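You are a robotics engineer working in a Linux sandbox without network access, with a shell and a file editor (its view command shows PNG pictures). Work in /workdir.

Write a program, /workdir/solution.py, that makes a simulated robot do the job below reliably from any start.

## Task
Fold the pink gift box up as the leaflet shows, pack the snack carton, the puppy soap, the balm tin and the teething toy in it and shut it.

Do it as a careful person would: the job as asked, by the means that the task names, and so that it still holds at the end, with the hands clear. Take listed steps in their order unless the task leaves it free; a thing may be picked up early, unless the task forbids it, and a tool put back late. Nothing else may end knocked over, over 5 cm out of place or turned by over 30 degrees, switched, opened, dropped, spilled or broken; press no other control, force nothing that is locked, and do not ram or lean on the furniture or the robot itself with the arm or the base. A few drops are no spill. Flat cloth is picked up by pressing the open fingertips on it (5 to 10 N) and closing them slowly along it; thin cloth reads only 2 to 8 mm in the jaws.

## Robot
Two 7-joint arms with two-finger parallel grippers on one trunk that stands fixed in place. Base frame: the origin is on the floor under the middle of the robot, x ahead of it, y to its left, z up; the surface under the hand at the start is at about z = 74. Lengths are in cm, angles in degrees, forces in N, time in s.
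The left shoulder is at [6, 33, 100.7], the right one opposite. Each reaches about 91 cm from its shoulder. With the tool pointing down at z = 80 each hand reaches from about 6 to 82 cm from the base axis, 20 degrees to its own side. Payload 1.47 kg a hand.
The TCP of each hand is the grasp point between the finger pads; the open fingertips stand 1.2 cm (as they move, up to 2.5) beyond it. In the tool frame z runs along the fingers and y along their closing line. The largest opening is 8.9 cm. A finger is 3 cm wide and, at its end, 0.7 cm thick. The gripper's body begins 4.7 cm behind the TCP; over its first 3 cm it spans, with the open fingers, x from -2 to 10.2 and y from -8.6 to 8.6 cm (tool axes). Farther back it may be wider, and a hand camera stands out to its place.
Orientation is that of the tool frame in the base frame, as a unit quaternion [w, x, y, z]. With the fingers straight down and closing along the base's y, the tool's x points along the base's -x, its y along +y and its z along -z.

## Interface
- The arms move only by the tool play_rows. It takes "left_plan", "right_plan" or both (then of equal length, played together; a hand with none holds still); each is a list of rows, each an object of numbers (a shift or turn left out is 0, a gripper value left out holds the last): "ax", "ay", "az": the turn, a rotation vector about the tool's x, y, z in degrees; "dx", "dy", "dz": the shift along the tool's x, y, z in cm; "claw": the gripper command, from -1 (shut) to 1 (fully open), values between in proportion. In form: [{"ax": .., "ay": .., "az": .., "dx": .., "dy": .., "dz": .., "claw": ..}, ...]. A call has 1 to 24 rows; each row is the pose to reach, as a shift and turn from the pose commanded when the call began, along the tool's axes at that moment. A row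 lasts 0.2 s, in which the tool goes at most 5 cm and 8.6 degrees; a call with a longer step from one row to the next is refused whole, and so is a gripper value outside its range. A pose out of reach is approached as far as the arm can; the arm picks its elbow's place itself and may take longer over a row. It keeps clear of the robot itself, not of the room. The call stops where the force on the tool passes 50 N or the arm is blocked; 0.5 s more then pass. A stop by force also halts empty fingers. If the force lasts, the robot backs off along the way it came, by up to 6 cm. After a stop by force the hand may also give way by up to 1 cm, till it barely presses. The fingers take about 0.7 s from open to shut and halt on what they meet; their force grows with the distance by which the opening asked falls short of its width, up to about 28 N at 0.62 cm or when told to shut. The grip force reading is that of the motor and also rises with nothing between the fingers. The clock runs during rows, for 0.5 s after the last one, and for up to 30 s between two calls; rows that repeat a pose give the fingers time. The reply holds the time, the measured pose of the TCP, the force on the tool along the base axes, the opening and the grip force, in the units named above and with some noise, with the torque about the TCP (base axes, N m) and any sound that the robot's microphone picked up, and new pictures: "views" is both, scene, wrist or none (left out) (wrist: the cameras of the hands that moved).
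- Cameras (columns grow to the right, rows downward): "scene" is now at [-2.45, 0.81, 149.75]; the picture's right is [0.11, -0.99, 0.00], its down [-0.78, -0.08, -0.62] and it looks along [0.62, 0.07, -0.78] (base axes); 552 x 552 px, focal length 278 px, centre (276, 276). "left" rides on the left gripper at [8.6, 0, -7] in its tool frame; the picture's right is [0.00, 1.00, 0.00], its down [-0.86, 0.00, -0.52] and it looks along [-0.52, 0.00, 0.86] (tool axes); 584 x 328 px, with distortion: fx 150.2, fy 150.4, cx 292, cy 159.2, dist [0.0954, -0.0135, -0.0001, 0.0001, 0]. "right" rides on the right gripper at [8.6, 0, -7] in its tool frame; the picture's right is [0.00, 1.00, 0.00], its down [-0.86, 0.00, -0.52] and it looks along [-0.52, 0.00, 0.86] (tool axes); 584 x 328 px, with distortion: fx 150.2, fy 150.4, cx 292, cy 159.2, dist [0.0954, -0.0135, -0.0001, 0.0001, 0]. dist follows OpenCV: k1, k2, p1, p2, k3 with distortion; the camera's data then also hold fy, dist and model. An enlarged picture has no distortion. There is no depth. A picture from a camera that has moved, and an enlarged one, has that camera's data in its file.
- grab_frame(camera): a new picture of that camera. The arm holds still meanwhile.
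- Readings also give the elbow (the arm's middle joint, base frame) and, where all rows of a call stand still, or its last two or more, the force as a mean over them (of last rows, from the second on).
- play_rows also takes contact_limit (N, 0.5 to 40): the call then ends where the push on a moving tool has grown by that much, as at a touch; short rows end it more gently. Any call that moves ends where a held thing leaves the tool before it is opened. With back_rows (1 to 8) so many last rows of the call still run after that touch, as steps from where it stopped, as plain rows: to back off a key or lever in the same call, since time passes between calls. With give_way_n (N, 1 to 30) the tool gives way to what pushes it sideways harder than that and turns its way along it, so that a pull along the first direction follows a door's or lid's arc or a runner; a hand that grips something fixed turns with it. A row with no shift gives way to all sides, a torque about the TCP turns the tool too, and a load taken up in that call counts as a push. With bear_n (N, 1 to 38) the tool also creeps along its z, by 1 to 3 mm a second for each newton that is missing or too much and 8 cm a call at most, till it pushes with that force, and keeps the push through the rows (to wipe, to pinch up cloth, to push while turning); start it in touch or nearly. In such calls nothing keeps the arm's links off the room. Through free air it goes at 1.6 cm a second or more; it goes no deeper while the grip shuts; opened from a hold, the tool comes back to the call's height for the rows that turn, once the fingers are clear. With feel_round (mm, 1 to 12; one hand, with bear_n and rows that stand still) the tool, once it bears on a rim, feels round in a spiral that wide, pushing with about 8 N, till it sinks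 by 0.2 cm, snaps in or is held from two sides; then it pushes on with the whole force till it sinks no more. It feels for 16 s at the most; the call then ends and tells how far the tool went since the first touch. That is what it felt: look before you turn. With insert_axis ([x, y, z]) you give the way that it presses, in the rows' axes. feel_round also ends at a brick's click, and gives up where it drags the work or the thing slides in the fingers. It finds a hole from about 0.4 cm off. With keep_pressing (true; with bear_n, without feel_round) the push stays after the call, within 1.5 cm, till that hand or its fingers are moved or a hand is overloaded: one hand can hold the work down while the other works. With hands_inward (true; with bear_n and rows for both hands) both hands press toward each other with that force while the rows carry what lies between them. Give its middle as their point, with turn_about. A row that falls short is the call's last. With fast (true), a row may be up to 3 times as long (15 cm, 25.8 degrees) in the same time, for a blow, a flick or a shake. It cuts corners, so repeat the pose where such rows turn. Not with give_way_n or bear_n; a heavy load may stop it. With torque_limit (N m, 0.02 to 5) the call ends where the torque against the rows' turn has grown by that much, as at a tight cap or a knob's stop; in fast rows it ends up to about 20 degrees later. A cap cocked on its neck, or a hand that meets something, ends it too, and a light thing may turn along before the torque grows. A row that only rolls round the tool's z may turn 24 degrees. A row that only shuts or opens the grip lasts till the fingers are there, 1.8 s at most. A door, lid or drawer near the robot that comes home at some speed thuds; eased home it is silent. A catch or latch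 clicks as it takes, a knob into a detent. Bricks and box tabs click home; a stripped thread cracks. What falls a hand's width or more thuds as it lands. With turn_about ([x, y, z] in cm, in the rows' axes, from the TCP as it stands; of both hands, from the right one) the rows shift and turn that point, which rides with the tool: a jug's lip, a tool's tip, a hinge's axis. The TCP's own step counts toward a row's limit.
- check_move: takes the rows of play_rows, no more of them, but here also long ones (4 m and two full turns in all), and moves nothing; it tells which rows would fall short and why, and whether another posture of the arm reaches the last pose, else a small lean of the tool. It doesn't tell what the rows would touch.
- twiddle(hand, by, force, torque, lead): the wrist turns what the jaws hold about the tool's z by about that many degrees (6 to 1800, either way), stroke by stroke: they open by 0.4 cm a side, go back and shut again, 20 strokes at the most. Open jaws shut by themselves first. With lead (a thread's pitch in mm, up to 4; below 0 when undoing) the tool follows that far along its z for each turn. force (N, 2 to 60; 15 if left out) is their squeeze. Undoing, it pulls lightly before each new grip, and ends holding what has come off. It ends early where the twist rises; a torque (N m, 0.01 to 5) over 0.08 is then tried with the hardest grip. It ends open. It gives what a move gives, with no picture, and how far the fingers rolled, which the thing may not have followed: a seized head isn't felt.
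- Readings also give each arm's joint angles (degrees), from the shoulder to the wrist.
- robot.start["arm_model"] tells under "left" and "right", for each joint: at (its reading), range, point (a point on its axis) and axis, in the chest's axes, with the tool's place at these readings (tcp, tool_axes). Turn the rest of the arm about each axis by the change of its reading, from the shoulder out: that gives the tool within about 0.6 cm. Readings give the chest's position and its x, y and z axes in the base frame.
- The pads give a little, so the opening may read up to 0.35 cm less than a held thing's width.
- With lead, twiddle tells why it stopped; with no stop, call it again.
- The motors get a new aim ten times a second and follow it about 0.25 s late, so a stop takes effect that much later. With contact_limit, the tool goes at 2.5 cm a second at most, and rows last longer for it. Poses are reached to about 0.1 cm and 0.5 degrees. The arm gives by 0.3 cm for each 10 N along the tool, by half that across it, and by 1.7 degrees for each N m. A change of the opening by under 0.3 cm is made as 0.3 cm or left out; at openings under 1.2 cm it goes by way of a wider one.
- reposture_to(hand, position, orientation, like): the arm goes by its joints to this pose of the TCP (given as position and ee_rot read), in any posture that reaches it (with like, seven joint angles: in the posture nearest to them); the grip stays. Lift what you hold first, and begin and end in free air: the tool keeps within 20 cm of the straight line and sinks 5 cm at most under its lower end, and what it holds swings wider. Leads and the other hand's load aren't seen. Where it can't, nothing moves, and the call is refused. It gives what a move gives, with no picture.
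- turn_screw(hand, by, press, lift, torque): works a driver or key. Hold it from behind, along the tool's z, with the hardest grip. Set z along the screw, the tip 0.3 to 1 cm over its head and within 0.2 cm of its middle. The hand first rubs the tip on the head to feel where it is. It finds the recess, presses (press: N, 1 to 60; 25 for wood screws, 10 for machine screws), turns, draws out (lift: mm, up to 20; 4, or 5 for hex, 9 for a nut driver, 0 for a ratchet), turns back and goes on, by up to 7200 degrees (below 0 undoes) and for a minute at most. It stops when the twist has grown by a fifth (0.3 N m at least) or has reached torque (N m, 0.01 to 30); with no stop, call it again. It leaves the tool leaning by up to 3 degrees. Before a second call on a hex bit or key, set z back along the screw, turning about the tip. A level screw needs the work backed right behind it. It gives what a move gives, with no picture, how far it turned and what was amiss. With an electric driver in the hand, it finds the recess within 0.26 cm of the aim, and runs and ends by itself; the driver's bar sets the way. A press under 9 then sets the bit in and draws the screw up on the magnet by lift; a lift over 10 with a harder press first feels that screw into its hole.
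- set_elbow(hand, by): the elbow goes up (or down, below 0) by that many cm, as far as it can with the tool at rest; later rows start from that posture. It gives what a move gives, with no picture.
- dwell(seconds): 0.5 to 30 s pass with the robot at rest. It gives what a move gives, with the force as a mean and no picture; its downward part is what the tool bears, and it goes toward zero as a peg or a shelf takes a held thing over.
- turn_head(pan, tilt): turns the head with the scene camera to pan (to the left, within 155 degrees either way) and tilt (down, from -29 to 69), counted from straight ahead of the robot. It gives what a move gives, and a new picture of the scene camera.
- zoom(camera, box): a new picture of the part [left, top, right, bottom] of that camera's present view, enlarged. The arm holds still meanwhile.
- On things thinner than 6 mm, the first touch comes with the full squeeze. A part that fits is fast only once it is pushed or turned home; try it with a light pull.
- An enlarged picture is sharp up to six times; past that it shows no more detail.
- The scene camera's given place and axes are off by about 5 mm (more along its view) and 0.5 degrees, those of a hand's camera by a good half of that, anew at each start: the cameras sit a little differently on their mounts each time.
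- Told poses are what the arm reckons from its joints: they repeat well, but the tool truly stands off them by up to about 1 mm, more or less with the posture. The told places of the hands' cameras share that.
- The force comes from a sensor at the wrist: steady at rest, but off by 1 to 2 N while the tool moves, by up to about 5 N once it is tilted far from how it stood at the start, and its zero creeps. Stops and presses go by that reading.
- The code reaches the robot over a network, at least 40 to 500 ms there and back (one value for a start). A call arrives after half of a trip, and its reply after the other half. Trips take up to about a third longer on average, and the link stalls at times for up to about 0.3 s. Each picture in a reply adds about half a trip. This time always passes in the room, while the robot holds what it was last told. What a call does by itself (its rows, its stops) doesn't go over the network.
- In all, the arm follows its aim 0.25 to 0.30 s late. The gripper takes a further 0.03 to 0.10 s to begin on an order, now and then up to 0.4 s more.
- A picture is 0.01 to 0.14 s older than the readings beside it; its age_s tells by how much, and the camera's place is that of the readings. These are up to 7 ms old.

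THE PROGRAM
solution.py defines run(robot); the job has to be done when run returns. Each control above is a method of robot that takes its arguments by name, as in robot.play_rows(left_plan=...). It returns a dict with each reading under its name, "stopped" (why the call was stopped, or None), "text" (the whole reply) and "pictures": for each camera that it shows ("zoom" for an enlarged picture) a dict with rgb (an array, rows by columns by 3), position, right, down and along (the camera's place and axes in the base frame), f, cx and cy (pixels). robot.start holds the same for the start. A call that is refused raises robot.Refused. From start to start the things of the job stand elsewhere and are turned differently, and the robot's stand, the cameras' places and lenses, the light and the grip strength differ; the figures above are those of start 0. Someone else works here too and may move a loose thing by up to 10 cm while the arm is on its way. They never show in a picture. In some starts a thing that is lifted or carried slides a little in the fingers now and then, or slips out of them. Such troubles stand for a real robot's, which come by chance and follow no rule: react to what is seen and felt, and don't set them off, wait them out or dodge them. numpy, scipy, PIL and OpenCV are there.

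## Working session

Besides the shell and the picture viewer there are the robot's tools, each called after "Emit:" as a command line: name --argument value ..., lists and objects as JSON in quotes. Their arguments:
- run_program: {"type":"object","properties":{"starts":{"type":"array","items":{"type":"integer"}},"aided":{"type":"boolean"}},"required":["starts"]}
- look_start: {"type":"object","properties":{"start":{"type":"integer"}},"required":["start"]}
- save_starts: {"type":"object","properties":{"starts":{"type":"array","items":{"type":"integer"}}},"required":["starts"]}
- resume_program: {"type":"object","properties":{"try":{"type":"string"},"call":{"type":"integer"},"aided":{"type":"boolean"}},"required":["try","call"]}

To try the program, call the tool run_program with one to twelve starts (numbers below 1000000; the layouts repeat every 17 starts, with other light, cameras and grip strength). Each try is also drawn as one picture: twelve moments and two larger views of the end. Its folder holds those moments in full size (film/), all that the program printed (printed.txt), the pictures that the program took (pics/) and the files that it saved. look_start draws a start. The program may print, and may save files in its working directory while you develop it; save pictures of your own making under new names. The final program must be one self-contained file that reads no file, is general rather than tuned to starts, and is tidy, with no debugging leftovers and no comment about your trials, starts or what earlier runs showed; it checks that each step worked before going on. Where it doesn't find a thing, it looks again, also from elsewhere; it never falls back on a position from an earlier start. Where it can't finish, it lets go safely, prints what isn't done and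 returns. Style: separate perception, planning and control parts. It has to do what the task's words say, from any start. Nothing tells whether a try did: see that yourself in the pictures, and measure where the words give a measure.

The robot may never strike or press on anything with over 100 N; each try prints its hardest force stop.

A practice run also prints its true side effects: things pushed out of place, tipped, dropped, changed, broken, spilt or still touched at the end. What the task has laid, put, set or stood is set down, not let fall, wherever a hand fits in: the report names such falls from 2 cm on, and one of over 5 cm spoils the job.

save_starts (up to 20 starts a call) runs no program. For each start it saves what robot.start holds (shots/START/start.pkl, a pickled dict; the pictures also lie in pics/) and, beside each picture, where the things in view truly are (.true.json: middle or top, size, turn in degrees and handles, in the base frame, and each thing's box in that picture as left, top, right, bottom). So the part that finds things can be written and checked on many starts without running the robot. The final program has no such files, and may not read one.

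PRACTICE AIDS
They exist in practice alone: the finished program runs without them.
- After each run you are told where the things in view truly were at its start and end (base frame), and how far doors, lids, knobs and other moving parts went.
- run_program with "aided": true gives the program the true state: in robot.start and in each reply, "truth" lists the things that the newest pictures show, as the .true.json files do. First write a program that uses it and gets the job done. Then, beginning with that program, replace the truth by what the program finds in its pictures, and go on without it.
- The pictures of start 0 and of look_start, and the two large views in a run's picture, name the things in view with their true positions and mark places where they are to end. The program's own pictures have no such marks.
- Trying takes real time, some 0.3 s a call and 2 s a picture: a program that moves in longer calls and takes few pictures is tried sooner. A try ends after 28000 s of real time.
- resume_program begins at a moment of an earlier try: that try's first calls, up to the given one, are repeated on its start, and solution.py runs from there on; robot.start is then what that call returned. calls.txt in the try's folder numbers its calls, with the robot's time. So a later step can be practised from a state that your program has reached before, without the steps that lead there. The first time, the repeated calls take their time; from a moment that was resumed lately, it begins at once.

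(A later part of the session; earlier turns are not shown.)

```bash
cd /workdir && tmp/sm 059 | cut -c1-220 | tail -60; tmp/lg 059_start58 | tail -40 | cut -c1-220
```

```text
== 059_start37
edge 39.2 -89.6 work [41.21 18.01] e(-0.80 0.53 0.4) back=10 flap=-5 back=89 front=91 Rbe=89 Rfe=90 Lbe=90 Lfe=93 back=88   
229 pack.is_packed.sight carton box [3.19 3.08] e [0.94 0.05] 0 Lw=93  Rw=92 
PRINT The gift box is folded, packed and shut. 
END calls 370 t 792.0 
== 059_start38
edge 39.4 -90.0 work [41.4 18. ] e(-0.62 0.42 0.2) back=8 flap=-5 back=91 front=91 Rbe=87 Rfe=88 Lbe=90 Lfe=92 back=91   
224 pack.search tin board [28.84 32.08] e [ 1.03 -0.27] 47 
325 pack.lay.carry row 8 (right hand): the held thing left the tool 
348 pack.pull_clear row 16 (right hand): TOUCH 
415 pack.is_packed.sight toy box [ 2.83 -2.81] e [1.03 0.02] 0 Lw=94  Rw=92 
PRINT The gift box is folded, packed and shut. 
END calls 506 t 1036.2 
== 059_start45
edge 40.5 -90.4 work [42.49 17.99] e(0.48 -0.07 -0.6) back=9 flap=-5 back=91 front=91 Rbe=88 Rfe=89 Lbe=89 Lfe=93 back=91   Lw=93  Rw=92 
PRINT The gift box is folded, packed and shut. 
END calls 371 t 852.0 
== 059_start47
edge 44.7 -90.2 work [46.69 17.99] e(-0.32 -0.07 0.3) back=9 flap=-4 back=89 front=91 Rbe=88 Rfe=91 Lbe=89 Lfe=93 Rw=4 Rw=4  
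255 pack.pick.has_moved.sight tin NOT FOUND Lw=94  Rw=93 
PRINT The gift box is folded, packed and shut. 
END calls 376 t 922.3 
== 059_start48
edge 39.6 -89.6 work [41.61 18.01] e(-0.48 0.58 0.4) back=9 flap=-4 back=90 front=91 Rbe=89 Rfe=89 Lbe=90 Lfe=92 back=91   Lw=94  Rw=92 
PRINT The gift box is folded, packed and shut. 
END calls 366 t 846.7 
== 059_start50
edge 39.3 -89.4 work [41.24 26.02] e(-0.82 1.12 0.9) back=9 flap=-4 back=88 
75 set_front_wall.travel right hand out of reach: row 12 (row 12: the arm would meet the other a 
75 set_front_wall.travel right SHORT 1.9 cm 7 deg [ 85.  26.  -9. 112. -44.  45. 116.] 
82 set_front_wall right hand out of reach: row 2 (row 2: the arm would meet the other arm; short 
83 set_front_wall.park right hand out of reach: row 1 (row 1: the arm would meet the other arm;  front=91 Rbe=87 Rfe=90 Lbe=89 Lfe=95 back=88 Lfe=95 Lfe=97 Lw=94 Lfe=97 Rw=93 
PRINT The gift box is folded, packed and shut. 
END calls 365 t 814.1 
== 059_start52
edge 50.1 -90.6 work [52.08 17.98] e(0.11 -0.65 -0.9) back=9 flap=-4 back=87 front=91 Rbe=88 Rfe=90 Lbe=90 Lfe=91 back=87   Lw=93  Rw=94 
PRINT The gift box is folded, packed and shut. 
END calls 394 t 871.0 
== 059_start58
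edge 39.8 -89.8 work [41.81 18.01] e(-0.28 0.37 -0.2) back=9 flap=-5 back=90 front=92 Rbe=88 Rfe=90 Lbe=88 Lfe=92 back=90   
227 pack.lay.track.measure NOFIT scene 0.18 e(2.89 -0.08 23.6) 
240 pack.realign.fetch.bring_box.pinch_front.hover.travel left hand out of reach: row 4 (row 4:  
242 pack.realign.fetch.bring_box.pinch_front left hand out of reach: row 1 (row 1: the arm would 
262 pack.realign.fetch.bring_box.pinch_front row 2 (left hand): the force on the tool changed by as much as was asked ( 
PRINT Not done: pack the goods, shut the box (could not bring the box back into place). 
END calls 273 t 578.0 
== 059_start60
edge 39.6 -90.0 work [41.6 18. ] e(-0.16 0.46 -0.3) back=9 flap=-4 back=91 front=92 Rbe=89 Rfe=89 Lbe=89 Lfe=92 back=91   
254 pack.lay.carry row 6 (right hand): the held thing left the tool Lw=94  Rw=93 
PRINT The gift box is folded, packed and shut. 
END calls 409 t 1026.7 
== 059_start66
edge 39.9 -90.2 work [41.89 17.99] e(-0.09 -0.52 -0.1) back=10 flap=-5 back=88 front=92 Rbe=88 Rfe=90 Lbe=90 Lfe=92 Rw=5 Rw=5  
230 pack.search soap board [25.17 36.41] e [0.91 0.17] 9 Lw=94  Rw=92 
PRINT The gift box is folded, packed and shut. 
END calls 397 t 923.2 
110  left SHORT 1.4 cm 1 deg [-12.  -3.  14. 145.  38.  44.  62.]
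113  0.3 -0.2 -0.6 e(-0.01 -0.01 0.4) 0.98
115 hold.hover 0.3 -0.2 -0.5 e(0.01 -0.02 0.5) 0.98
118 hold 0.1 -0.0 -0.6 e(-0.03 -0.04 0.4) 0.97
127 fold_ear 0.1 0.0 -0.6 e(0.01 -0.01 0.4) 0.97 Lbe=88/88
136 fold_ear 0.1 0.0 -0.6 e(-0.07 -0.06 0.4) 0.97 Lfe=92/91
141 straighten_back_wall 0.0 0.0 -0.6 e(-0.06 -0.04 0.4) 0.98 back=90/91
145 roll_side.touch_side_edge row 13 (left hand): TOUCH
161 lock_side heard: click, click
163 lock_side -0.3 0.0 -0.5 e(-0.06 -0.04 0.5) 0.97
170  -0.2 0.0 -0.6 e(-0.08 -0.01 0.4) 0.98
173  -0.1 0.0 -0.6 e(-0.09 -0.05 0.4) 1.00
177 roll_side.touch_side_edge row 13 (right hand): TOUCH
192 lock_side heard: click, click
194 lock_side -0.2 0.1 -0.5 e(-0.05 -0.03 0.5) 0.98
197 lock_side right SHORT 1.4 cm 0 deg [ 95.  25. -41. 119.   6.  34.  53.]
211  -0.1 -0.0 -0.4 e(-0.14 0.07 -0.4) 0.99
215 pack.search carton board [30.86 12.81] e [-0.14 -0.07] 0
215 pack.search soap board [31.8  5.3] e [0.15 0.04] -1
215 pack.search tin board [37.02 18.19] e [ 0.2  -0.17] -71
215 pack.search toy board [35.57 25.29] e [ 0.01 -0.07] 0
219 pack.approach.sight carton board [30.83 12.89] e [-0.06 -0.05] 0
222 pack.pick.has_moved.sight carton board [30.89 13.04] e [ 0.08 -0.1 ] 2
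227 pack.lay.track.measure NOFIT scene 0.18 e(2.89 -0.08 23.6)
229 pack.lay -0.2 -4.5 -33.0 e(-0.09 0.09 0.0) 1.00
232 pack.lay row 4 (right hand): TOUCH
237 pack.is_packed.sight carton box [3.49 2.78] e [ 0.84 -0.56] -1
240 pack.realign.fetch.bring_box.pinch_front.hover.travel left hand out of reach, approached as far as the arm can: row 4 (row 4: the arm wo
241 pack.realign.fetch.bring_box.pinch_front.hover -0.2 -4.5 -32.9 e(-0.11 -0.03 0.1) 0.99
242 pack.realign.fetch.bring_box.pinch_front left hand out of reach, approached as far as the arm can: row 1 (row 1: the arm would meet the 
247 pack.realign.fetch.bring_box -0.2 -4.5 -32.9 e(-0.09 -0.03 0.1) 0.98
250 pack.realign.fetch.bring_box.pinch_front.hover.travel left SHORT 1.4 cm 5 deg [ 14.  -6.  -1. 144.  16.  45.  61.]
251 pack.realign.fetch.bring_box.pinch_front.hover -0.2 -4.5 -33.0 e(-0.10 -0.03 0.0) 0.96
252 pack.realign.fetch.bring_box.pinch_front left hand out of reach, approached as far as the arm can: row 2 (row 2: the arm would meet the 
257 pack.realign.fetch.bring_box -0.2 -4.5 -32.9 e(-0.10 -0.03 0.1) 0.96
261 pack.realign.fetch.bring_box.pinch_front.hover -0.2 -4.5 -32.9 e(-0.10 -0.02 0.1) 0.94
262 pack.realign.fetch.bring_box.pinch_front row 2 (left hand): the force on the tool changed by as much as was asked (hand on th
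267 pack.realign.fetch.bring_box -0.2 -4.5 -33.0 e(-0.10 -0.02 -0.0) 0.95
PRINT Not done: pack the goods, shut the box (could not bring the box back into place).
END calls 273 t 578.0
```

View /workdir/runs/059_start58/film.png

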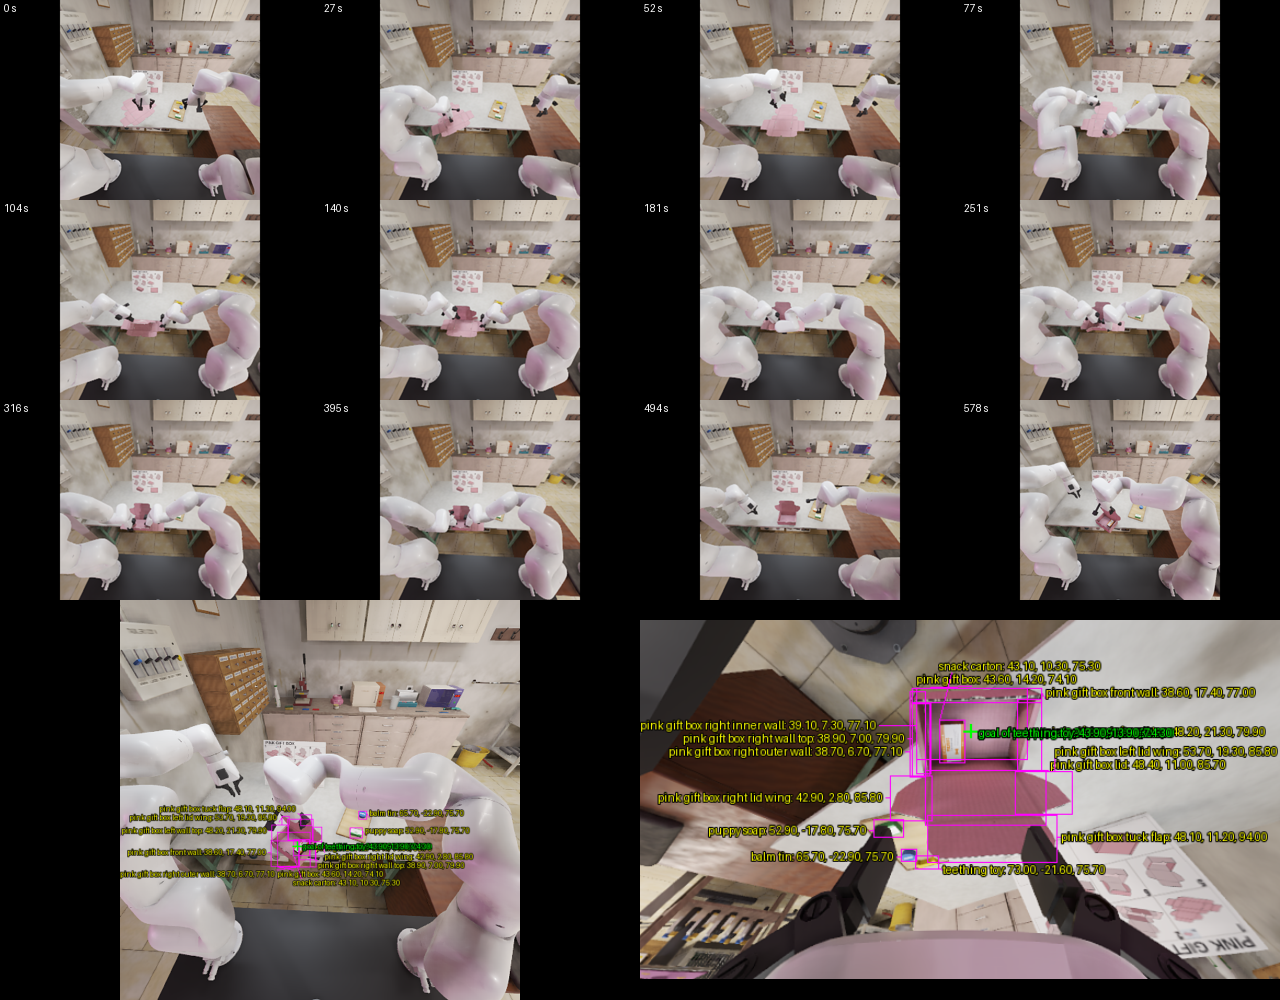

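```bash
cd /workdir && cat tmp/dt; grep -n "" runs/059_start58/calls.txt | sed -n 220,245p | cut -c1-200; grep -E "^(22[2-9]|23[0-9]|24[0-3]) " runs/059_start58/detail.txt | cut -c1-330
```

```text
#!/bin/bash
# dt run pattern : short detail
grep -E "$2" /workdir/runs/$1/detail.txt | grep -v "back_up" | sed -E 's/(carton|soap|tin|toy)\([^)]*\) ?//g; s/\|.*//; s/shut_lid\.?//; s/\(left hand\)//' | cut -c1-120
220:220 503.5 s play_rows
221:221 506.1 s play_rows
222:222 506.1 s zoom
223:223 507.4 s play_rows
224:224 508.6 s play_rows
225:225 514.0 s play_rows
226:226 514.8 s play_rows
227:227 514.8 s zoom
228:228 515.0 s zoom
229:229 515.4 s zoom
230:230 520.1 s play_rows
231:231 525.5 s play_rows
232:232 527.1 s play_rows
233:233 529.1 s play_rows
234:234 530.5 s play_rows
235:235 531.6 s play_rows
236:236 533.1 s play_rows
237:237 533.2 s zoom
238:238 535.3 s reposture_to
239:239 537.5 s play_rows
240:240 539.0 s play_rows
241:241 539.0 s zoom
242:242 539.8 s play_rows
243:243 540.6 s play_rows
244:244 541.6 s play_rows
245:245 542.6 s play_rows
223 pack.pick R F-0,-0,2 w4.16 |34,46,-15,81,-4,68,-43
224 pack.lay R F0,0,-0 w4.16 carton(60.6,-16.8,78.5 y67 t0) |34,44,-16,81,-4,71,-43
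225 pack.lay.carry R F-0,0,0 w4.16 box(43.6,14.1,74.1 y-123 t0) carton(46.5,-12.0,78.6 y175 t0) Rw=2 |36,6,-9,144,-45,14,-104
226 pack.lay.carry R F-0,0,0 w4.16 |35,6,-9,145,-45,12,-110
230 pack.lay.carry R F0,0,0 w4.16 carton(42.9,10.4,83.0 y147 t7) front=89 |56,32,2,93,-25,65,-77
231 pack.lay R F0,0,-0 w4.16 carton(43.1,10.3,76.5 y147 t7) |56,37,1,94,-27,57,-74
232 pack.lay R F0,-0,1 w4.16 carton(43.2,10.4,75.5 y147 t7) |56,39,1,94,-27,57,-73
233 pack.lay R F0,0,0 w5.00 carton(43.1,10.3,75.3 y148 t0) |56,38,1,95,-28,56,-73
234 pack.lay R F0,0,0 w5.00 |55,36,2,94,-27,60,-75
235 pack.is_packed R F0,0,0 w5.00 |55,30,3,91,-25,68,-78
236 pack.is_packed R F-0,0,0 w8.88 |49,26,7,93,-15,61,-83
238 pack.realign.fetch.bring_box.pinch_front.reposture L F-0,-0,-0 w0.00 |5,-5,-3,136,8,53,54
239 pack.realign.fetch.bring_box.pinch_front.reposture L F-0,-0,0 w2.40 |6,-5,-3,136,8,53,53
240 pack.realign.fetch.bring_box.pinch_front.hover.travel L F13,26,2 w2.40 |10,-6,0,143,16,47,58
242 pack.realign.fetch.bring_box.pinch_front L F0,0,-0 w2.40 |10,-6,0,143,17,47,58
243 pack.realign.fetch.bring_box.pinch_front.release_front L F0,1,-2 w2.40 |10,-6,0,143,17,47,58
```

```bash
cd /workdir && cat src/g_control.py
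```

```text
# ======================================================================================================
# Control
# ======================================================================================================

class Hand:
    """Moves one hand through poses in the base frame."""

    def __init__(self, link, side):
        self.link, self.side, self.name = link, side, HAND[side]
        start = link.robot.start
        self.arm = Arm(side, start['arm_model'][self.name], vec(*start['chest position']))
        self.aim = self.pose()

    def reading(self, what):
        return np.array(self.link.readings[f'{self.name}_{what}'], float)

    def pose(self):
        R = Rotation.from_quat(np.roll(self.reading('ee_rot'), -1)).as_matrix()
        return Pose(self.reading('position'), R, float(self.reading('width')))

    def joints(self):
        return self.reading('joint angles')

    def hull(self):
        return self.arm.forearm_hull(self.joints()) + hand_hull(self.pose())

    def resync(self):
        """Count further moves from where the hand is."""
        self.aim = self.pose()._replace(w=self.aim.w)

    def _rows(self, way, step, turn):
        rows, last = [], self.aim
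        for goal in way:
            goal = Pose(*(old if new is None else new for old, new in zip(last, goal)))
            swing = to_turn(last.R.T @ goal.R)
            count = max(1, int(np.ceil(max(norm(goal.p - last.p) / step, norm(swing) / turn) - 1e-6)))
            for t in np.linspace(0, 1, count + 1)[1:]:
                rows.append(Pose(last.p + (goal.p - last.p) * t, last.R @ from_turn(swing * t),
                                 last.w + (goal.w - last.w) * t))
            last = goal
        return rows

    def _encode(self, row):
        values = (*(row.p - self.aim.p) @ self.aim.R, *to_turn(self.aim.R.T @ row.R),
                  np.clip(2 * row.w / OPEN - 1, -1, 1))
        return dict(zip(('dx', 'dy', 'dz', 'ax', 'ay', 'az', 'claw'), np.round(values, 4).tolist()))

    def move(self, way, step=4.0, turn=7.5, carrying=False, **options):
        """Go through poses; False if a touch, the arm's reach or the loss of a load ended the move early."""
        rows = self._rows(way, step, turn)
        while rows:
            batch = rows[:24]
            plan = {f'{self.name}_plan': [self._encode(row) for row in batch]}
            reply = self.link.call('play_rows', **plan, **options)
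            stop = re.search(r'stopped in row (\d+)', reply['text']) if reply['stopped'] else None
            done = min(int(stop[1]), len(batch)) if stop else len(batch)
            self.aim = batch[done - 1]
            short = norm(self.pose().p - self.aim.p) if 'out of reach' in reply['text'] else 0
            if reply['stopped'] or short or 'bear_n' in options:
                self.resync()
            if short > 2.5 or reply['stopped'] and (carrying or 'left the tool' not in reply['text']):
                return False
            rows = self._rows(rows[done - 1 if stop else done:], step, turn)
        return True

    def shift(self, by, **options):
        return self.move([Pose(self.aim.p + by)], **options)

    def set_opening(self, w):
        self.move([Pose(w=w)] * 2)
        return self.pose().w

    def withdraw(self, distance):
        self.shift(-distance * self.aim.R[:, 2])
        self.resync()

    def rise_to(self, height):
        if self.aim.p[2] < TABLE + height:
            self.shift((TABLE + height - self.aim.p[2]) * Z)
            self.resync()

    def bear(self, force, direction=-Z, way=(Pose(),) * 4, **options):
        """Push with a force, at rest or along a way."""
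        return self.move(way, bear_n=force, insert_axis=(direction @ self.aim.R).tolist(), **options)

    def hold_down(self, force):
        self.bear(force, keep_pressing=True, give_way_n=1)

    def travel(self, goal, **options):
        """Go straight through free air, turning the way that the joints' ranges allow."""
        way, joints, here = [Pose(w=goal.w)], self.arm.posture(goal), self.joints()
        if joints is not None:
            for t in np.linspace(0, 1, int(np.abs(joints - here).max() / 30) + 2)[1:-1]:
                R = self.arm.forward(here + (joints - here) * t)[0].R
                way.append(Pose(self.aim.p + (goal.p - self.aim.p) * t, R))
        arrived = self.move(way + [goal], **options)
        self.resync()
        return arrived

    def reposture(self, goal):
        """Go by the joints to a pose, in an easy posture; needs room around the hand."""
        joints = self.arm.posture(goal)
        if joints is not None:
            quaternion = np.roll(Rotation.from_matrix(goal.R).as_quat(), 1)
            try:
                self.link.call('reposture_to', hand=self.name, position=goal.p.tolist(),
                               orientation=quaternion.tolist(), like=joints.tolist())
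            except self.link.robot.Refused:
                pass
            self.resync()
        self.travel(goal)

    def untwist(self):
        """Take up an easy posture again if the arm has drifted far from it; needs room around the hand."""
        joints = self.arm.posture(self.aim)
        if joints is not None and np.abs(joints - self.joints()).max() > 40:
            self.reposture(self.aim)


class Link:
    """The robot: its latest readings, its hands and its cameras."""

    def __init__(self, robot):
        self.robot, self.readings, self.clicks = robot, robot.start, 0
        self.hands = {side: Hand(self, side) for side in HAND}
        pictures = robot.start['pictures']
        self.cameras = {name: Camera(name, pictures[name], [0.25] * 6) for name in HAND.values()}
        self.cameras['scene'] = Camera('scene', pictures['scene'], (0.5, 0.5, 1, 0.5, 0.5, 0.5))
        self.head = View(self.cameras['scene'], pictures['scene'], []).told

    def call(self, control, **arguments):
        reply = getattr(self.robot, control)(**arguments)
        self.clicks += reply['text'].count('click')
        if 'left_position' in reply:
            self.readings = reply
        return reply

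    def wait(self, seconds):
        self.call('dwell', seconds=seconds)

    def look(self, name, points, margin=3):
        """An enlarged view of the points and a margin around them."""
        camera, eye, hull = self.cameras[name], self.head, []
        for hand in self.hands.values():
            if hand.name == name:
                p, R, _ = hand.pose()
                eye = Pose(p + R @ HAND_CAMERA.p, R @ HAND_CAMERA.R)
            else:
                hull += hand.hull()
        reply = self.call('zoom', camera=name, box=camera.window((points - eye.p) @ eye.R, margin))
        return View(camera, reply['pictures']['zoom'], hull)


class Bench:
    """What all steps share: the hands, and what is known of the table and the box."""

    def __init__(self, link):
        self.link, self.hands = link, link.hands
        self.box = self.edge = self.work = self.clutter = self.table_top = None

    def move(self, side, *way, **options):
        return self.hands[side].move([self.box.pose_to_base(pose) for pose in way], **options)

    def travel(self, side, pose):
        self.hands[side].travel(self.box.pose_to_base(pose))

    def reposture(self, side, pose):
        self.hands[side].reposture(self.box.pose_to_base(pose))

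    def shift(self, side, *by, **options):
        self.hands[side].shift(self.box.R @ vec(*by), **options)

    def pose(self, side):
        return self.box.pose_to_local(self.hands[side].pose())

    def park(self, side, height=16):
        self.hands[side].rise_to(height)
        self.travel(side, Pose(vec(side * 27, -4, height), leaning(side * 15, 0, 90 - 60 * side), 0))
        self.hands[side].untwist()

    def stand_aside(self):
        """Take both hands out of the head's view of the table."""
        for side, hand in self.hands.items():
            hand.rise_to(26)
            hand.reposture(Pose(vec(42, -side * 42, TABLE + 26), leaning(0, 0, -side * 90), OPEN))

    def look_at_table(self, camera='scene'):
        return self.link.look(camera, np.array(list(itertools.product((34, 100), (-35, 58), [TABLE]))))

    def track(self, *unknown, camera='scene'):
        """Measure the box anew; the creases named may be at any angle.

        If it isn't where it was, search the table with the head's camera, then with those of the hands.
        """
        def measure(guess):
            view = self.link.look(camera, np.vstack(guess.outlines()))
            box = measure_box(guess, view, unknown)
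            return {agreement(box, view): box}

        fits = measure(self.box)
        for name, enough in (('scene', 0.8), ('right', 0.55), ('left', 0.55)):
            if max(fits) < enough:
                fits.update(measure(search_box(self.box, self.look_at_table(name))))
        if max(fits) < 0.55:
            raise Unfinished('the box is not to be seen as it should be')
        self.box = fits[max(fits)]
        return self.box

    def hover(self, side, pose):
        """Go to a pose near the box, and follow the box if it was moved meanwhile."""
        for _ in range(4):
            before = self.box
            self.travel(side, pose)
            if norm(self.track().to_base(pose.p) - before.to_base(pose.p)) < 1:
                return
        raise Unfinished('the box does not lie still')

    def in_place(self, slack=1):
        u, v, _ = self.work.to_local(self.box.origin)
        return max(abs(u) / 1.5, abs(v) / 0.4, abs(wrap(self.box.yaw - self.work.yaw)) / 1.2) < slack

    def pinch_front(self, side):
        pose = front_pinch_pose(side)
        self.reposture(side, shifted(pose, side * 10, -1, 9))
        self.hover(side, shifted(pose, 0, 0, 5))
        if self.move(side, pose, step=0.5, contact_limit=5) and self.hands[side].set_opening(0) < 0.7:
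            return True
        self.release_front(side)
        return False

    def release_front(self, side):
        self.shift(side, 0, 0, 0.3)
        self.hands[side].set_opening(front_pinch_pose(side).w)
        self.hands[side].withdraw(6)

    def drag_box(self, place):
        """Slide the box, which the left hand pinches, to a place."""
        self.hands[LEFT].move([place.pose_to_base(self.pose(LEFT))._replace(w=None)], step=0.8, turn=2)
        self.box = self.box.changed(place.place())

    def bring_box(self, place):
        """Take the box by its front wall and slide it to a place."""
        if self.pinch_front(LEFT):
            self.track()
            self.drag_box(place)
            self.release_front(LEFT)
        self.park(LEFT)
        self.track()

    def realign(self, slack):
        """Bring the box back to the work place if it has strayed."""
        def fetch():
            if not self.in_place(slack):
                self.bring_box(self.work)
            return self.in_place(slack)

        insist('bring the box back into place', fetch)

    def let_go(self):
        """Take both hands off whatever they hold, and out of the way."""
        for hand in self.hands.values():
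            hand.resync()
            hand.set_opening(min(OPEN, hand.pose().w + 1.5))
            hand.withdraw(8)
            hand.rise_to(26)

    def survey(self):
        """Find the blank, the table's edge and the place to work at."""
        self.stand_aside()
        view = self.look_at_table()
        self.box = fit_box(search_box(Box({'x': 60, 'y': 0, 'yaw': 0}), view), [view], calibrate=True)
        self.track()
        for _ in range(3):
            view = self.look_at_table()
            self.edge = find_table_edge(view)
            if self.edge:
                self.clutter = Clutter(view, self.box, self.edge)
                self.table_top = chart_table_top(view, self.edge)
                self.work = plan_work_place(self.edge, self.clutter)
                return
        raise Unfinished("the table's edge is not to be seen")

    def calibrate(self):
        """Learn the cameras' mounts from views of the blank, two of them from opposite sides."""
        self.track()
        views, near = [], self.pose(LEFT).R[0, 0] < 0
        for side, u, camera in ((LEFT, 0, 180 * near), (LEFT, 0, 180 * (not near)), (RIGHT, 5, 0)):
            if side == RIGHT:
                self.park(LEFT, 26)
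            self.hands[side].rise_to(26)
            self.travel(side, Pose(vec(u, 5 - u, 26), leaning(0, 0, camera), OPEN))
            views.append(self.link.look(HAND[side], np.vstack(self.box.outlines())))
        self.park(RIGHT, 26)
        views.append(self.link.look('scene', np.vstack(self.box.outlines())))
        mounts = [view.camera.mount for view in views]
        self.box = fit_box(self.box, views, calibrate=True)
        if min(agreement(self.box, view) for view in views) < 0.6:
            for view, mount in zip(views, mounts):
                view.camera.mount = mount
            return False
        self.edge = find_table_edge(self.look_at_table()) or self.edge
        self.work = plan_work_place(self.edge, self.clutter)
        return True


def insist(what, step, tries=3):
    """Repeat a step till its check says that it worked."""
    if not any(step() for _ in range(tries)):
        raise Unfinished(f'could not {what}')


class Folder:
    """Folds the walls of the box up and locks them."""

    def __init__(self, bench):
        self.bench, self.hands, self.wait = bench, bench.hands, bench.link.wait

    def slide_blank(self):
        """Slide the blank to the work place under the open fingertips of the left hand."""
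        bench, hand = self.bench, self.hands[LEFT]
        if bench.in_place():
            return True
        R = leaning(0, 0, 0 if wrap(bench.work.yaw - bench.box.yaw) < -20 else 180)
        bench.hover(LEFT, tips_at(DRAG_POINT + 5 * Z, R, OPEN))
        bench.move(LEFT, tips_at(DRAG_POINT + 0.6 * Z, R, OPEN))
        hand.bear(10)
        for _ in range(8):
            grip, start = bench.pose(LEFT)._replace(w=None), hand.pose()
            if (bench.in_place() or norm((grip.p - DRAG_POINT)[:2]) > 4 or abs(grip.R[1, 0]) > 0.5
                    or abs(hand.joints()[6]) > 140):
                break
            place = plan_slide(bench.box, bench.work, bench.edge, bench.clutter)
            # The wrist gives before the card starts to slide, and the fingertips creep on it.
            leg, turn = place.to_base(grip.p) - start.p, place.yaw - bench.box.yaw
            goal = Pose(start.p + 1.08 * leg + 0.3 * unit(leg), rot(Z, 1.2 * turn) @ start.R)
            hand.bear(10, way=[goal, goal], step=0.6)
            bench.box = bench.box.changed(place.place())
            bench.track()
        hand.rise_to(6)
        bench.track()
        return bench.in_place(1.4)

    def hold(self, side, u, v, w=0, above=10):
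        pose = holding_pose(side, u, v, w)
        self.bench.hover(side, shifted(pose, 0, -v, above))
        self.bench.move(side, pose)
        self.hands[side].hold_down(30)
        self.bench.track()

    def lid_end(self, angle, aside=0):
< truncated lines 351-478 >
... lean, clicks = self.bench, self.hands[side], -2, self.bench.link.clicks
        hand.set_opening(0)
        for rock in (0, 4, 3, -5, 0):
            p, R, w = bench.pose(side)
            rock = -lean if w < 1.3 else rock
            lean += rock
            pivot, turn = p + R[:, 2] * tip_depth(w) + side * w / 2 * X, rot(Y, side * rock)
            rocked = bench.box.pose_to_base(Pose(pivot + turn @ (p - pivot), turn @ R))
            hand.bear(4, side * bench.box.R[:, 0], [rocked] * 4, turn=1.5)
        if hand.pose().w > 1.2:
            return False
        hand.set_opening(3)
        hand.withdraw(6)
        bench.track()
        on_top = tips_at((side * 8.5, -1.5, 7), leaning(0, -15, 90))
        bench.move(side, shifted(on_top, 0, 0, 1), on_top)
        hand.bear(25, way=[Pose()] * 5)
        hand.withdraw(2)
        return bench.link.clicks > clicks

    def pinch_side(self, side):
        pose = side_pinch_pose(side)
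        self.bench.move(side, shifted(pose, 0, -1, 5), pose)
        self.hands[side].set_opening(0)

    def run(self):
        bench, left, right = self.bench, self.hands[LEFT], self.hands[RIGHT]
        insist('slide the blank to the edge', self.slide_blank, 6)
        insist('measure the blank', bench.calibrate)
        insist('slide the blank to the edge', self.slide_blank, 6)
        insist('lift the back wall', self.start_back_wall)
        insist('fold the back wall', self.set_back_wall)
        bench.move(LEFT, self.lid_end(72, 12))
        bench.park(LEFT)
        self.hold(LEFT, 4, 2)
        bench.park(RIGHT)
        insist('fold the front wall', self.set_front_wall)
        for end in ('back', 'front'):
            insist(f'fold the right {end} ear', lambda: self.fold_ear(RIGHT, end))
        bench.park(RIGHT)
        left.withdraw(9)
        bench.park(LEFT)
        bench.track()
        bench.realign(1.5)
        self.hold(RIGHT, 4, 0)
        for end in ('back', 'front'):
            insist(f'fold the left {end} ear', lambda: self.fold_ear(LEFT, end))
        insist('straighten the back wall', self.straighten_back_wall)
        insist('roll the left side in', lambda: self.roll_side(LEFT))
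        right.hold_down(6)
        insist('lock the left side', lambda: self.lock_side(LEFT))
        right.withdraw(9)
        bench.park(RIGHT)
        bench.track()
        self.pinch_side(LEFT)
        bench.track()
        insist('roll the right side in', lambda: self.roll_side(RIGHT))
        insist('lock the right side', lambda: self.lock_side(RIGHT))
        bench.work = bench.work.moved(4, 6)
        bench.drag_box(bench.work)
        left.set_opening(3)
        for side in (RIGHT, LEFT):
            self.hands[side].withdraw(6)
            bench.shift(side, side * 12, -2, 2)
            bench.park(side)
        bench.track()


class Packer:
    """Lays the goods into the open box with the right hand."""

    def __init__(self, bench):
        self.bench, self.hand, self.link = bench, bench.hands[RIGHT], bench.link
        self.waiting, self.neighbours, self.visited = [CARTON, SOAP, TIN, TOY], [], []

    def search(self, good):
        """Look for a good and its waiting neighbours from the hand, then from the head."""
        bench, chart = self.bench, self.bench.table_top
        self.hand.rise_to(22)
        self.hand.travel(Pose(vec(bench.edge.origin[0] + 8, -14, TABLE + 24), leaning(-25, 0, 165), OPEN))
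        self.hand.untwist()
        view = self.link.look('right', chart.points[chart.y < 5])
        seen = [find_good(good, view, chart)]
        self.neighbours = list(filter(None, (find_good(other, view, chart) for other in self.waiting)))
        if not seen[0] or seen[0].merit < 0.35:
            bench.stand_aside()
            seen.append(find_good(good, bench.look_at_table(), chart))
        return max(filter(None, seen), key=lambda found: found.merit, default=None)

    def sight(self, good, point, surface=None):
        """Look for a good near a point, from the hand."""
        view = self.link.look('right', point[None], 10)
        return find_good(good, view, self.bench.table_top.part(point, 15), surface)

    def approach(self, slot, found):
        """Go above a good till it is seen where it was thought to be; gives that sighting and the grip."""
        for attempt in range(5):
            grip = found and plan_grip(slot, found.frame, self.neighbours, self.hand.arm)
            if not grip:
                break
            shift = plan_room(self.bench.box, grip)
            if shift:
                self.bench.bring_box(self.bench.box.moved(-shift - 1, 0))
            above = shifted(grip, 0, 0, 7)._replace(w=OPEN)
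            if attempt and norm(above.p - self.hand.pose().p) < 0.6:
                return found, grip
            if norm(to_turn(above.R.T @ self.hand.aim.R)) > 30:
                self.hand.rise_to(18)
                self.hand.reposture(shifted(above, -5, 0, 7))
            self.hand.travel(above)
            found = self.sight(found.good, found.frame.origin + Z)
        return found, None

    def pull_clear(self, slot, found):
        """Drag a good that can't be gripped a little way, under the shut fingertips."""
        hand = self.hand
        found, touch = self.approach(slot._replace(across=None, width=0, pitch=10), found)
        if touch:
            hand.set_opening(0)
            hand.move([touch], step=0.4, contact_limit=2)
            pull = plan_pull(found.frame.origin, self.neighbours, self.bench.box)
            hand.bear(4, way=[Pose(), Pose(), shifted(hand.aim, *pull)], step=0.4)

    def holds(self):
        return self.hand.reading('gripper_force') > 2.5

    def has_moved(self, found):
        """Look between the fingers; but if the good is then seen at the same place from above, trust that."""
        place = found.frame.origin
        if any(norm(place - earlier) < 0.7 for earlier in self.visited):
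            return False
        self.visited.append(place)
        now = self.sight(found.good, place + Z, found.on)
        return now is not None and norm(now.frame.origin - place) > 1.5

    def pick(self, found, grip):
        """Grip a good lightly, if it still lies where the fingers come down."""
        hand, wide = self.hand, min(OPEN, grip.w + JAW_PLAY)
        hand.move([shifted(grip, 0, 0, 4)._replace(w=wide)])
        hand.move([grip._replace(w=wide)], step=0.4, contact_limit=4)
        if hand.pose().p[2] < grip.p[2] + 0.7 and not self.has_moved(found):
            w = hand.set_opening(grip.w - 0.35)
            if self.holds() and abs(w - grip.w) < 0.45:
                return True
        hand.set_opening(wide)
        return False

    def carry(self, way):
        return self.hand.move(way, step=2, turn=6, carrying=True) and self.holds()

    def lay(self, slot):
        """Carry a good low to the side of the box, lift it over the wall and set it down."""
        bench, hand, goal = self.bench, self.hand, laying_pose(slot)._replace(w=None)
        if not hand.shift(2.8 * Z, step=1, carrying=True):
            return False
        route = plan_route(hand.aim, bench.box, self.neighbours, hand.arm)
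        if not self.carry(plan_carry(hand.aim, hand.joints()[6], route, bench.box.yaw - 90, hand.arm)):
            return False
        bench.track()
        way = [goal._replace(p=vec(17, -2, goal.p[2] + 4)), goal._replace(p=vec(15, -2, goal.p[2] + 7.5))]
        for inward in (0, 0.8, 1.6):
            spot = shifted(goal, *(-inward * unit(vec(slot.u, slot.v, 0))))
            if not self.carry(map(bench.box.pose_to_base, [*way, shifted(spot, 0, -0.3, 7.5)])):
                return False
            descent = shifted(spot, 0, -0.3, 2.6), shifted(spot, 0, 0, 2.3), shifted(spot, 0, 0, -0.15)
            bench.move(RIGHT, *descent, step=0.3, contact_limit=2, carrying=True)
            if bench.pose(RIGHT).p[2] < goal.p[2] + 3.3:
                hand.move([Pose(w=w) for w in sweep(slot.width, slot.width + 0.7, 0.35)])
                bench.shift(RIGHT, -np.sign(slot.u) * 0.3, 0, 3, step=1)
                return True
            way = [shifted(spot, 0, -0.3, 7.5)]
        return False

    def put_aside(self):
        """Set a good that is still in the hand down beside the box."""
        hand, height = self.hand, self.hand.aim.p[2] - TABLE
        hand.move([Pose(self.bench.box.to_base(BESIDE_BOX + height * Z))], step=2)
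        hand.shift((2 - height) * Z, step=0.4, contact_limit=2)
        hand.set_opening(OPEN)

    def is_packed(self, good):
        bench, above = self.bench, Pose(vec(1, -1, 16), leaning(0, -10, -90), OPEN)
        self.hand.rise_to(14)
        if bench.pose(RIGHT).p[0] > 10:
            bench.travel(RIGHT, shifted(above, 27, -2, 4))
        bench.move(RIGHT, above)
        found = self.sight(good, bench.box.to_base(1.3 * Z))
        return found is not None and found.on == 'box' and norm(found.frame.origin - bench.box.origin) < 9

    def pack(self, good, attempt):
        slot = SLOTS[good.name]
        self.bench.realign(10)
        found = self.search(good)
        if found and found.on != 'box':
            if attempt % 4 == 3 or not plan_grip(slot, found.frame, self.neighbours, self.hand.arm):
                self.pull_clear(slot, found)
                return False
            found, grip = self.approach(slot, found)
            if not (grip and self.pick(found, grip) and self.lay(slot)):
                if self.holds():
                    self.put_aside()
                return False
        return self.is_packed(good)

    def run(self):
        while self.waiting:
            good, attempts = self.waiting.pop(0), itertools.count()
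            insist(f'pack the {good.name}', lambda: self.pack(good, next(attempts)), 10)
        self.bench.shift(RIGHT, 20, -3, 0)
        self.bench.park(RIGHT)


class Closer:
    """Folds the lid's wings and tuck flap, and shuts the lid with them inside."""

    def __init__(self, bench):
        self.bench, self.hands, self.wait = bench, bench.hands, bench.link.wait

    def hold_front(self, side):
        """Hold the box down by its front wall."""
        insist('take hold of the front wall', lambda: self.bench.pinch_front(side))
        self.hands[side].hold_down(15)
        self.bench.track()

    def fold_wing(self, side):
        bench, name = self.bench, f'{HAND[side]} wing'
        first = max(0, bench.box[name] - 20)

        def pose(angle):
            return with_lid(bench.box, wing_pose(side, angle))

        astride = shifted(pose(first), 0, 3.2 * (first < 20), 0)
        bench.reposture(side, shifted(astride, side * 5, 0, 7))
        bench.move(side, astride)
        bench.move(side, *map(pose, sweep(first, 154, 7)), step=0.5)
        bench.move(side, pose(178), pose(178))
        doubled = 0.45 < self.hands[side].pose().w < 1.0
        bench.move(side, pose(160))
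        self.wait(8)
        bench.move(side, *map(pose, (150, 130, 110, 95, 80)), shifted(pose(80), side * 10, 0, 6))
        bench.box = bench.box.changed({name: WING_AT_REST})
        bench.track(*[name] * (not doubled))
        return doubled

    def fold_flap(self):
        bench = self.bench
        first = bench.box['flap']

        def pose(angle, w=0):
            return with_lid(bench.box, flap_pose(angle, w))

        bench.reposture(RIGHT, shifted(pose(first, 3), 14, 0, 3))
        bench.move(RIGHT, pose(first, 3), step=2)
        self.hands[RIGHT].set_opening(0)
        bench.move(RIGHT, *map(pose, sweep(first, 95, 5)))
        held = 0.15 < self.hands[RIGHT].pose().w < 0.6
        bench.move(RIGHT, *map(pose, sweep(95, 55, 7)))
        self.hands[RIGHT].set_opening(3)
        bench.shift(RIGHT, 13, 0, 2)
        bench.box = bench.box.changed({'flap': FLAP_AT_REST * held})
        bench.track(*['flap'] * (not held))
        return held

    def back_up(self):
        """Put the right fingers behind the box, so that it doesn't slide away."""
        bench = self.bench
        bench.reposture(RIGHT, shifted(backstop_pose(), 14, 2, 10))
        bench.track()
        bench.move(RIGHT, shifted(backstop_pose(), 0, 1.5, 0))
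        bench.move(RIGHT, backstop_pose(), step=0.5)

    def tuck_flap(self):
        """Astride the lid's front crease, bend the flap in and lower it behind the front wall."""
        bench = self.bench
        lid = bench.box['lid'] + (bench.box['back'] - 90) * (1 + WALL / LID_LENGTH)
        if lid < 25:
            # The jaws open while the flap still slopes up, or the rear finger would drag the lid back.
            stations = ((lid, FLAP_AT_REST - lid, 0, 0), (lid + 2, 62 - lid, 0, 0), (lid + 3, 72 - lid, 0, 0),
                        *[(lid + 3, 72 - lid, 0, 5)] * 3, (lid + 4, 90, 0, 5), (lid + 5, 104, 0, 5),
                        (lid + 8, 104, 0), (lid / 2 + 20, 96, 0), (lid / 4 + 32, 88, 0), (40, 92, 8))
        else:
            stations = ((lid - 5, 60, 8), (lid, 75, 10), (lid / 2 + 24, 88, 12))
        way = [lid_grip_pose(*station) for station in (*stations, (48, 100, 14))]
        self.hands[LEFT].rise_to(way[0].p[2] + 4)
        bench.move(LEFT, shifted(way[0], 0, 0, 4))
        bench.move(LEFT, *way, step=0.55)
        bench.move(LEFT, *(lid_grip_pose(50, flap, 17, gap=0.3) for flap in (110, 118, 122)), step=0.3)
        way = [lid_grip_pose(lid, 122, 18, gap=0.3) for lid in (56, 62, 68)]
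        return bench.move(LEFT, *way, lid_grip_pose(76, 114, 13, radius=2.1), step=0.3, contact_limit=8)

    def press_lid(self):
        for lid in (78, 85, 91):
            self.bench.move(LEFT, lid_press_pose(lid), step=0.3, contact_limit=12)
        self.wait(5)

    def is_shut(self):
        """Look at the lid from the side."""
        bench = self.bench
        bench.move(RIGHT, Pose(vec(18, 0, 16), leaning(37, 0, 0), OPEN))
        if looks_shut(bench.box, bench.link.look('right', np.vstack(bench.box.outlines()))):
            return True
        bench.box = bench.box.changed({'lid': 50, 'flap': 60})
        bench.track('lid', camera='right')
        return False

    def shut_lid(self):
        bench, hand = self.bench, self.hands[LEFT]
        tucked = bench.box['lid'] > FLAP_ENTERS
        self.back_up()
        if tucked:
            bench.move(LEFT, shifted(lid_press_pose(78), 0, 0, 7))
        if tucked or self.tuck_flap():
            self.press_lid()
        hand.set_opening(OPEN)
        hand.withdraw(8)
        bench.shift(LEFT, -20, 0, 6)
        bench.shift(RIGHT, 12, 2, 6)
        return self.is_shut()

    def run(self):
        bench = self.bench
        bench.realign(3)
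        self.hold_front(RIGHT)
        insist('fold the left wing', lambda: self.fold_wing(LEFT))
        bench.release_front(RIGHT)
        bench.shift(RIGHT, 12, 0, 2)
        self.hold_front(LEFT)
        insist('fold the tuck flap', self.fold_flap)
        insist('fold the right wing', lambda: self.fold_wing(RIGHT))
        bench.release_front(LEFT)
        insist('shut the lid', self.shut_lid)
        bench.park(RIGHT)
```

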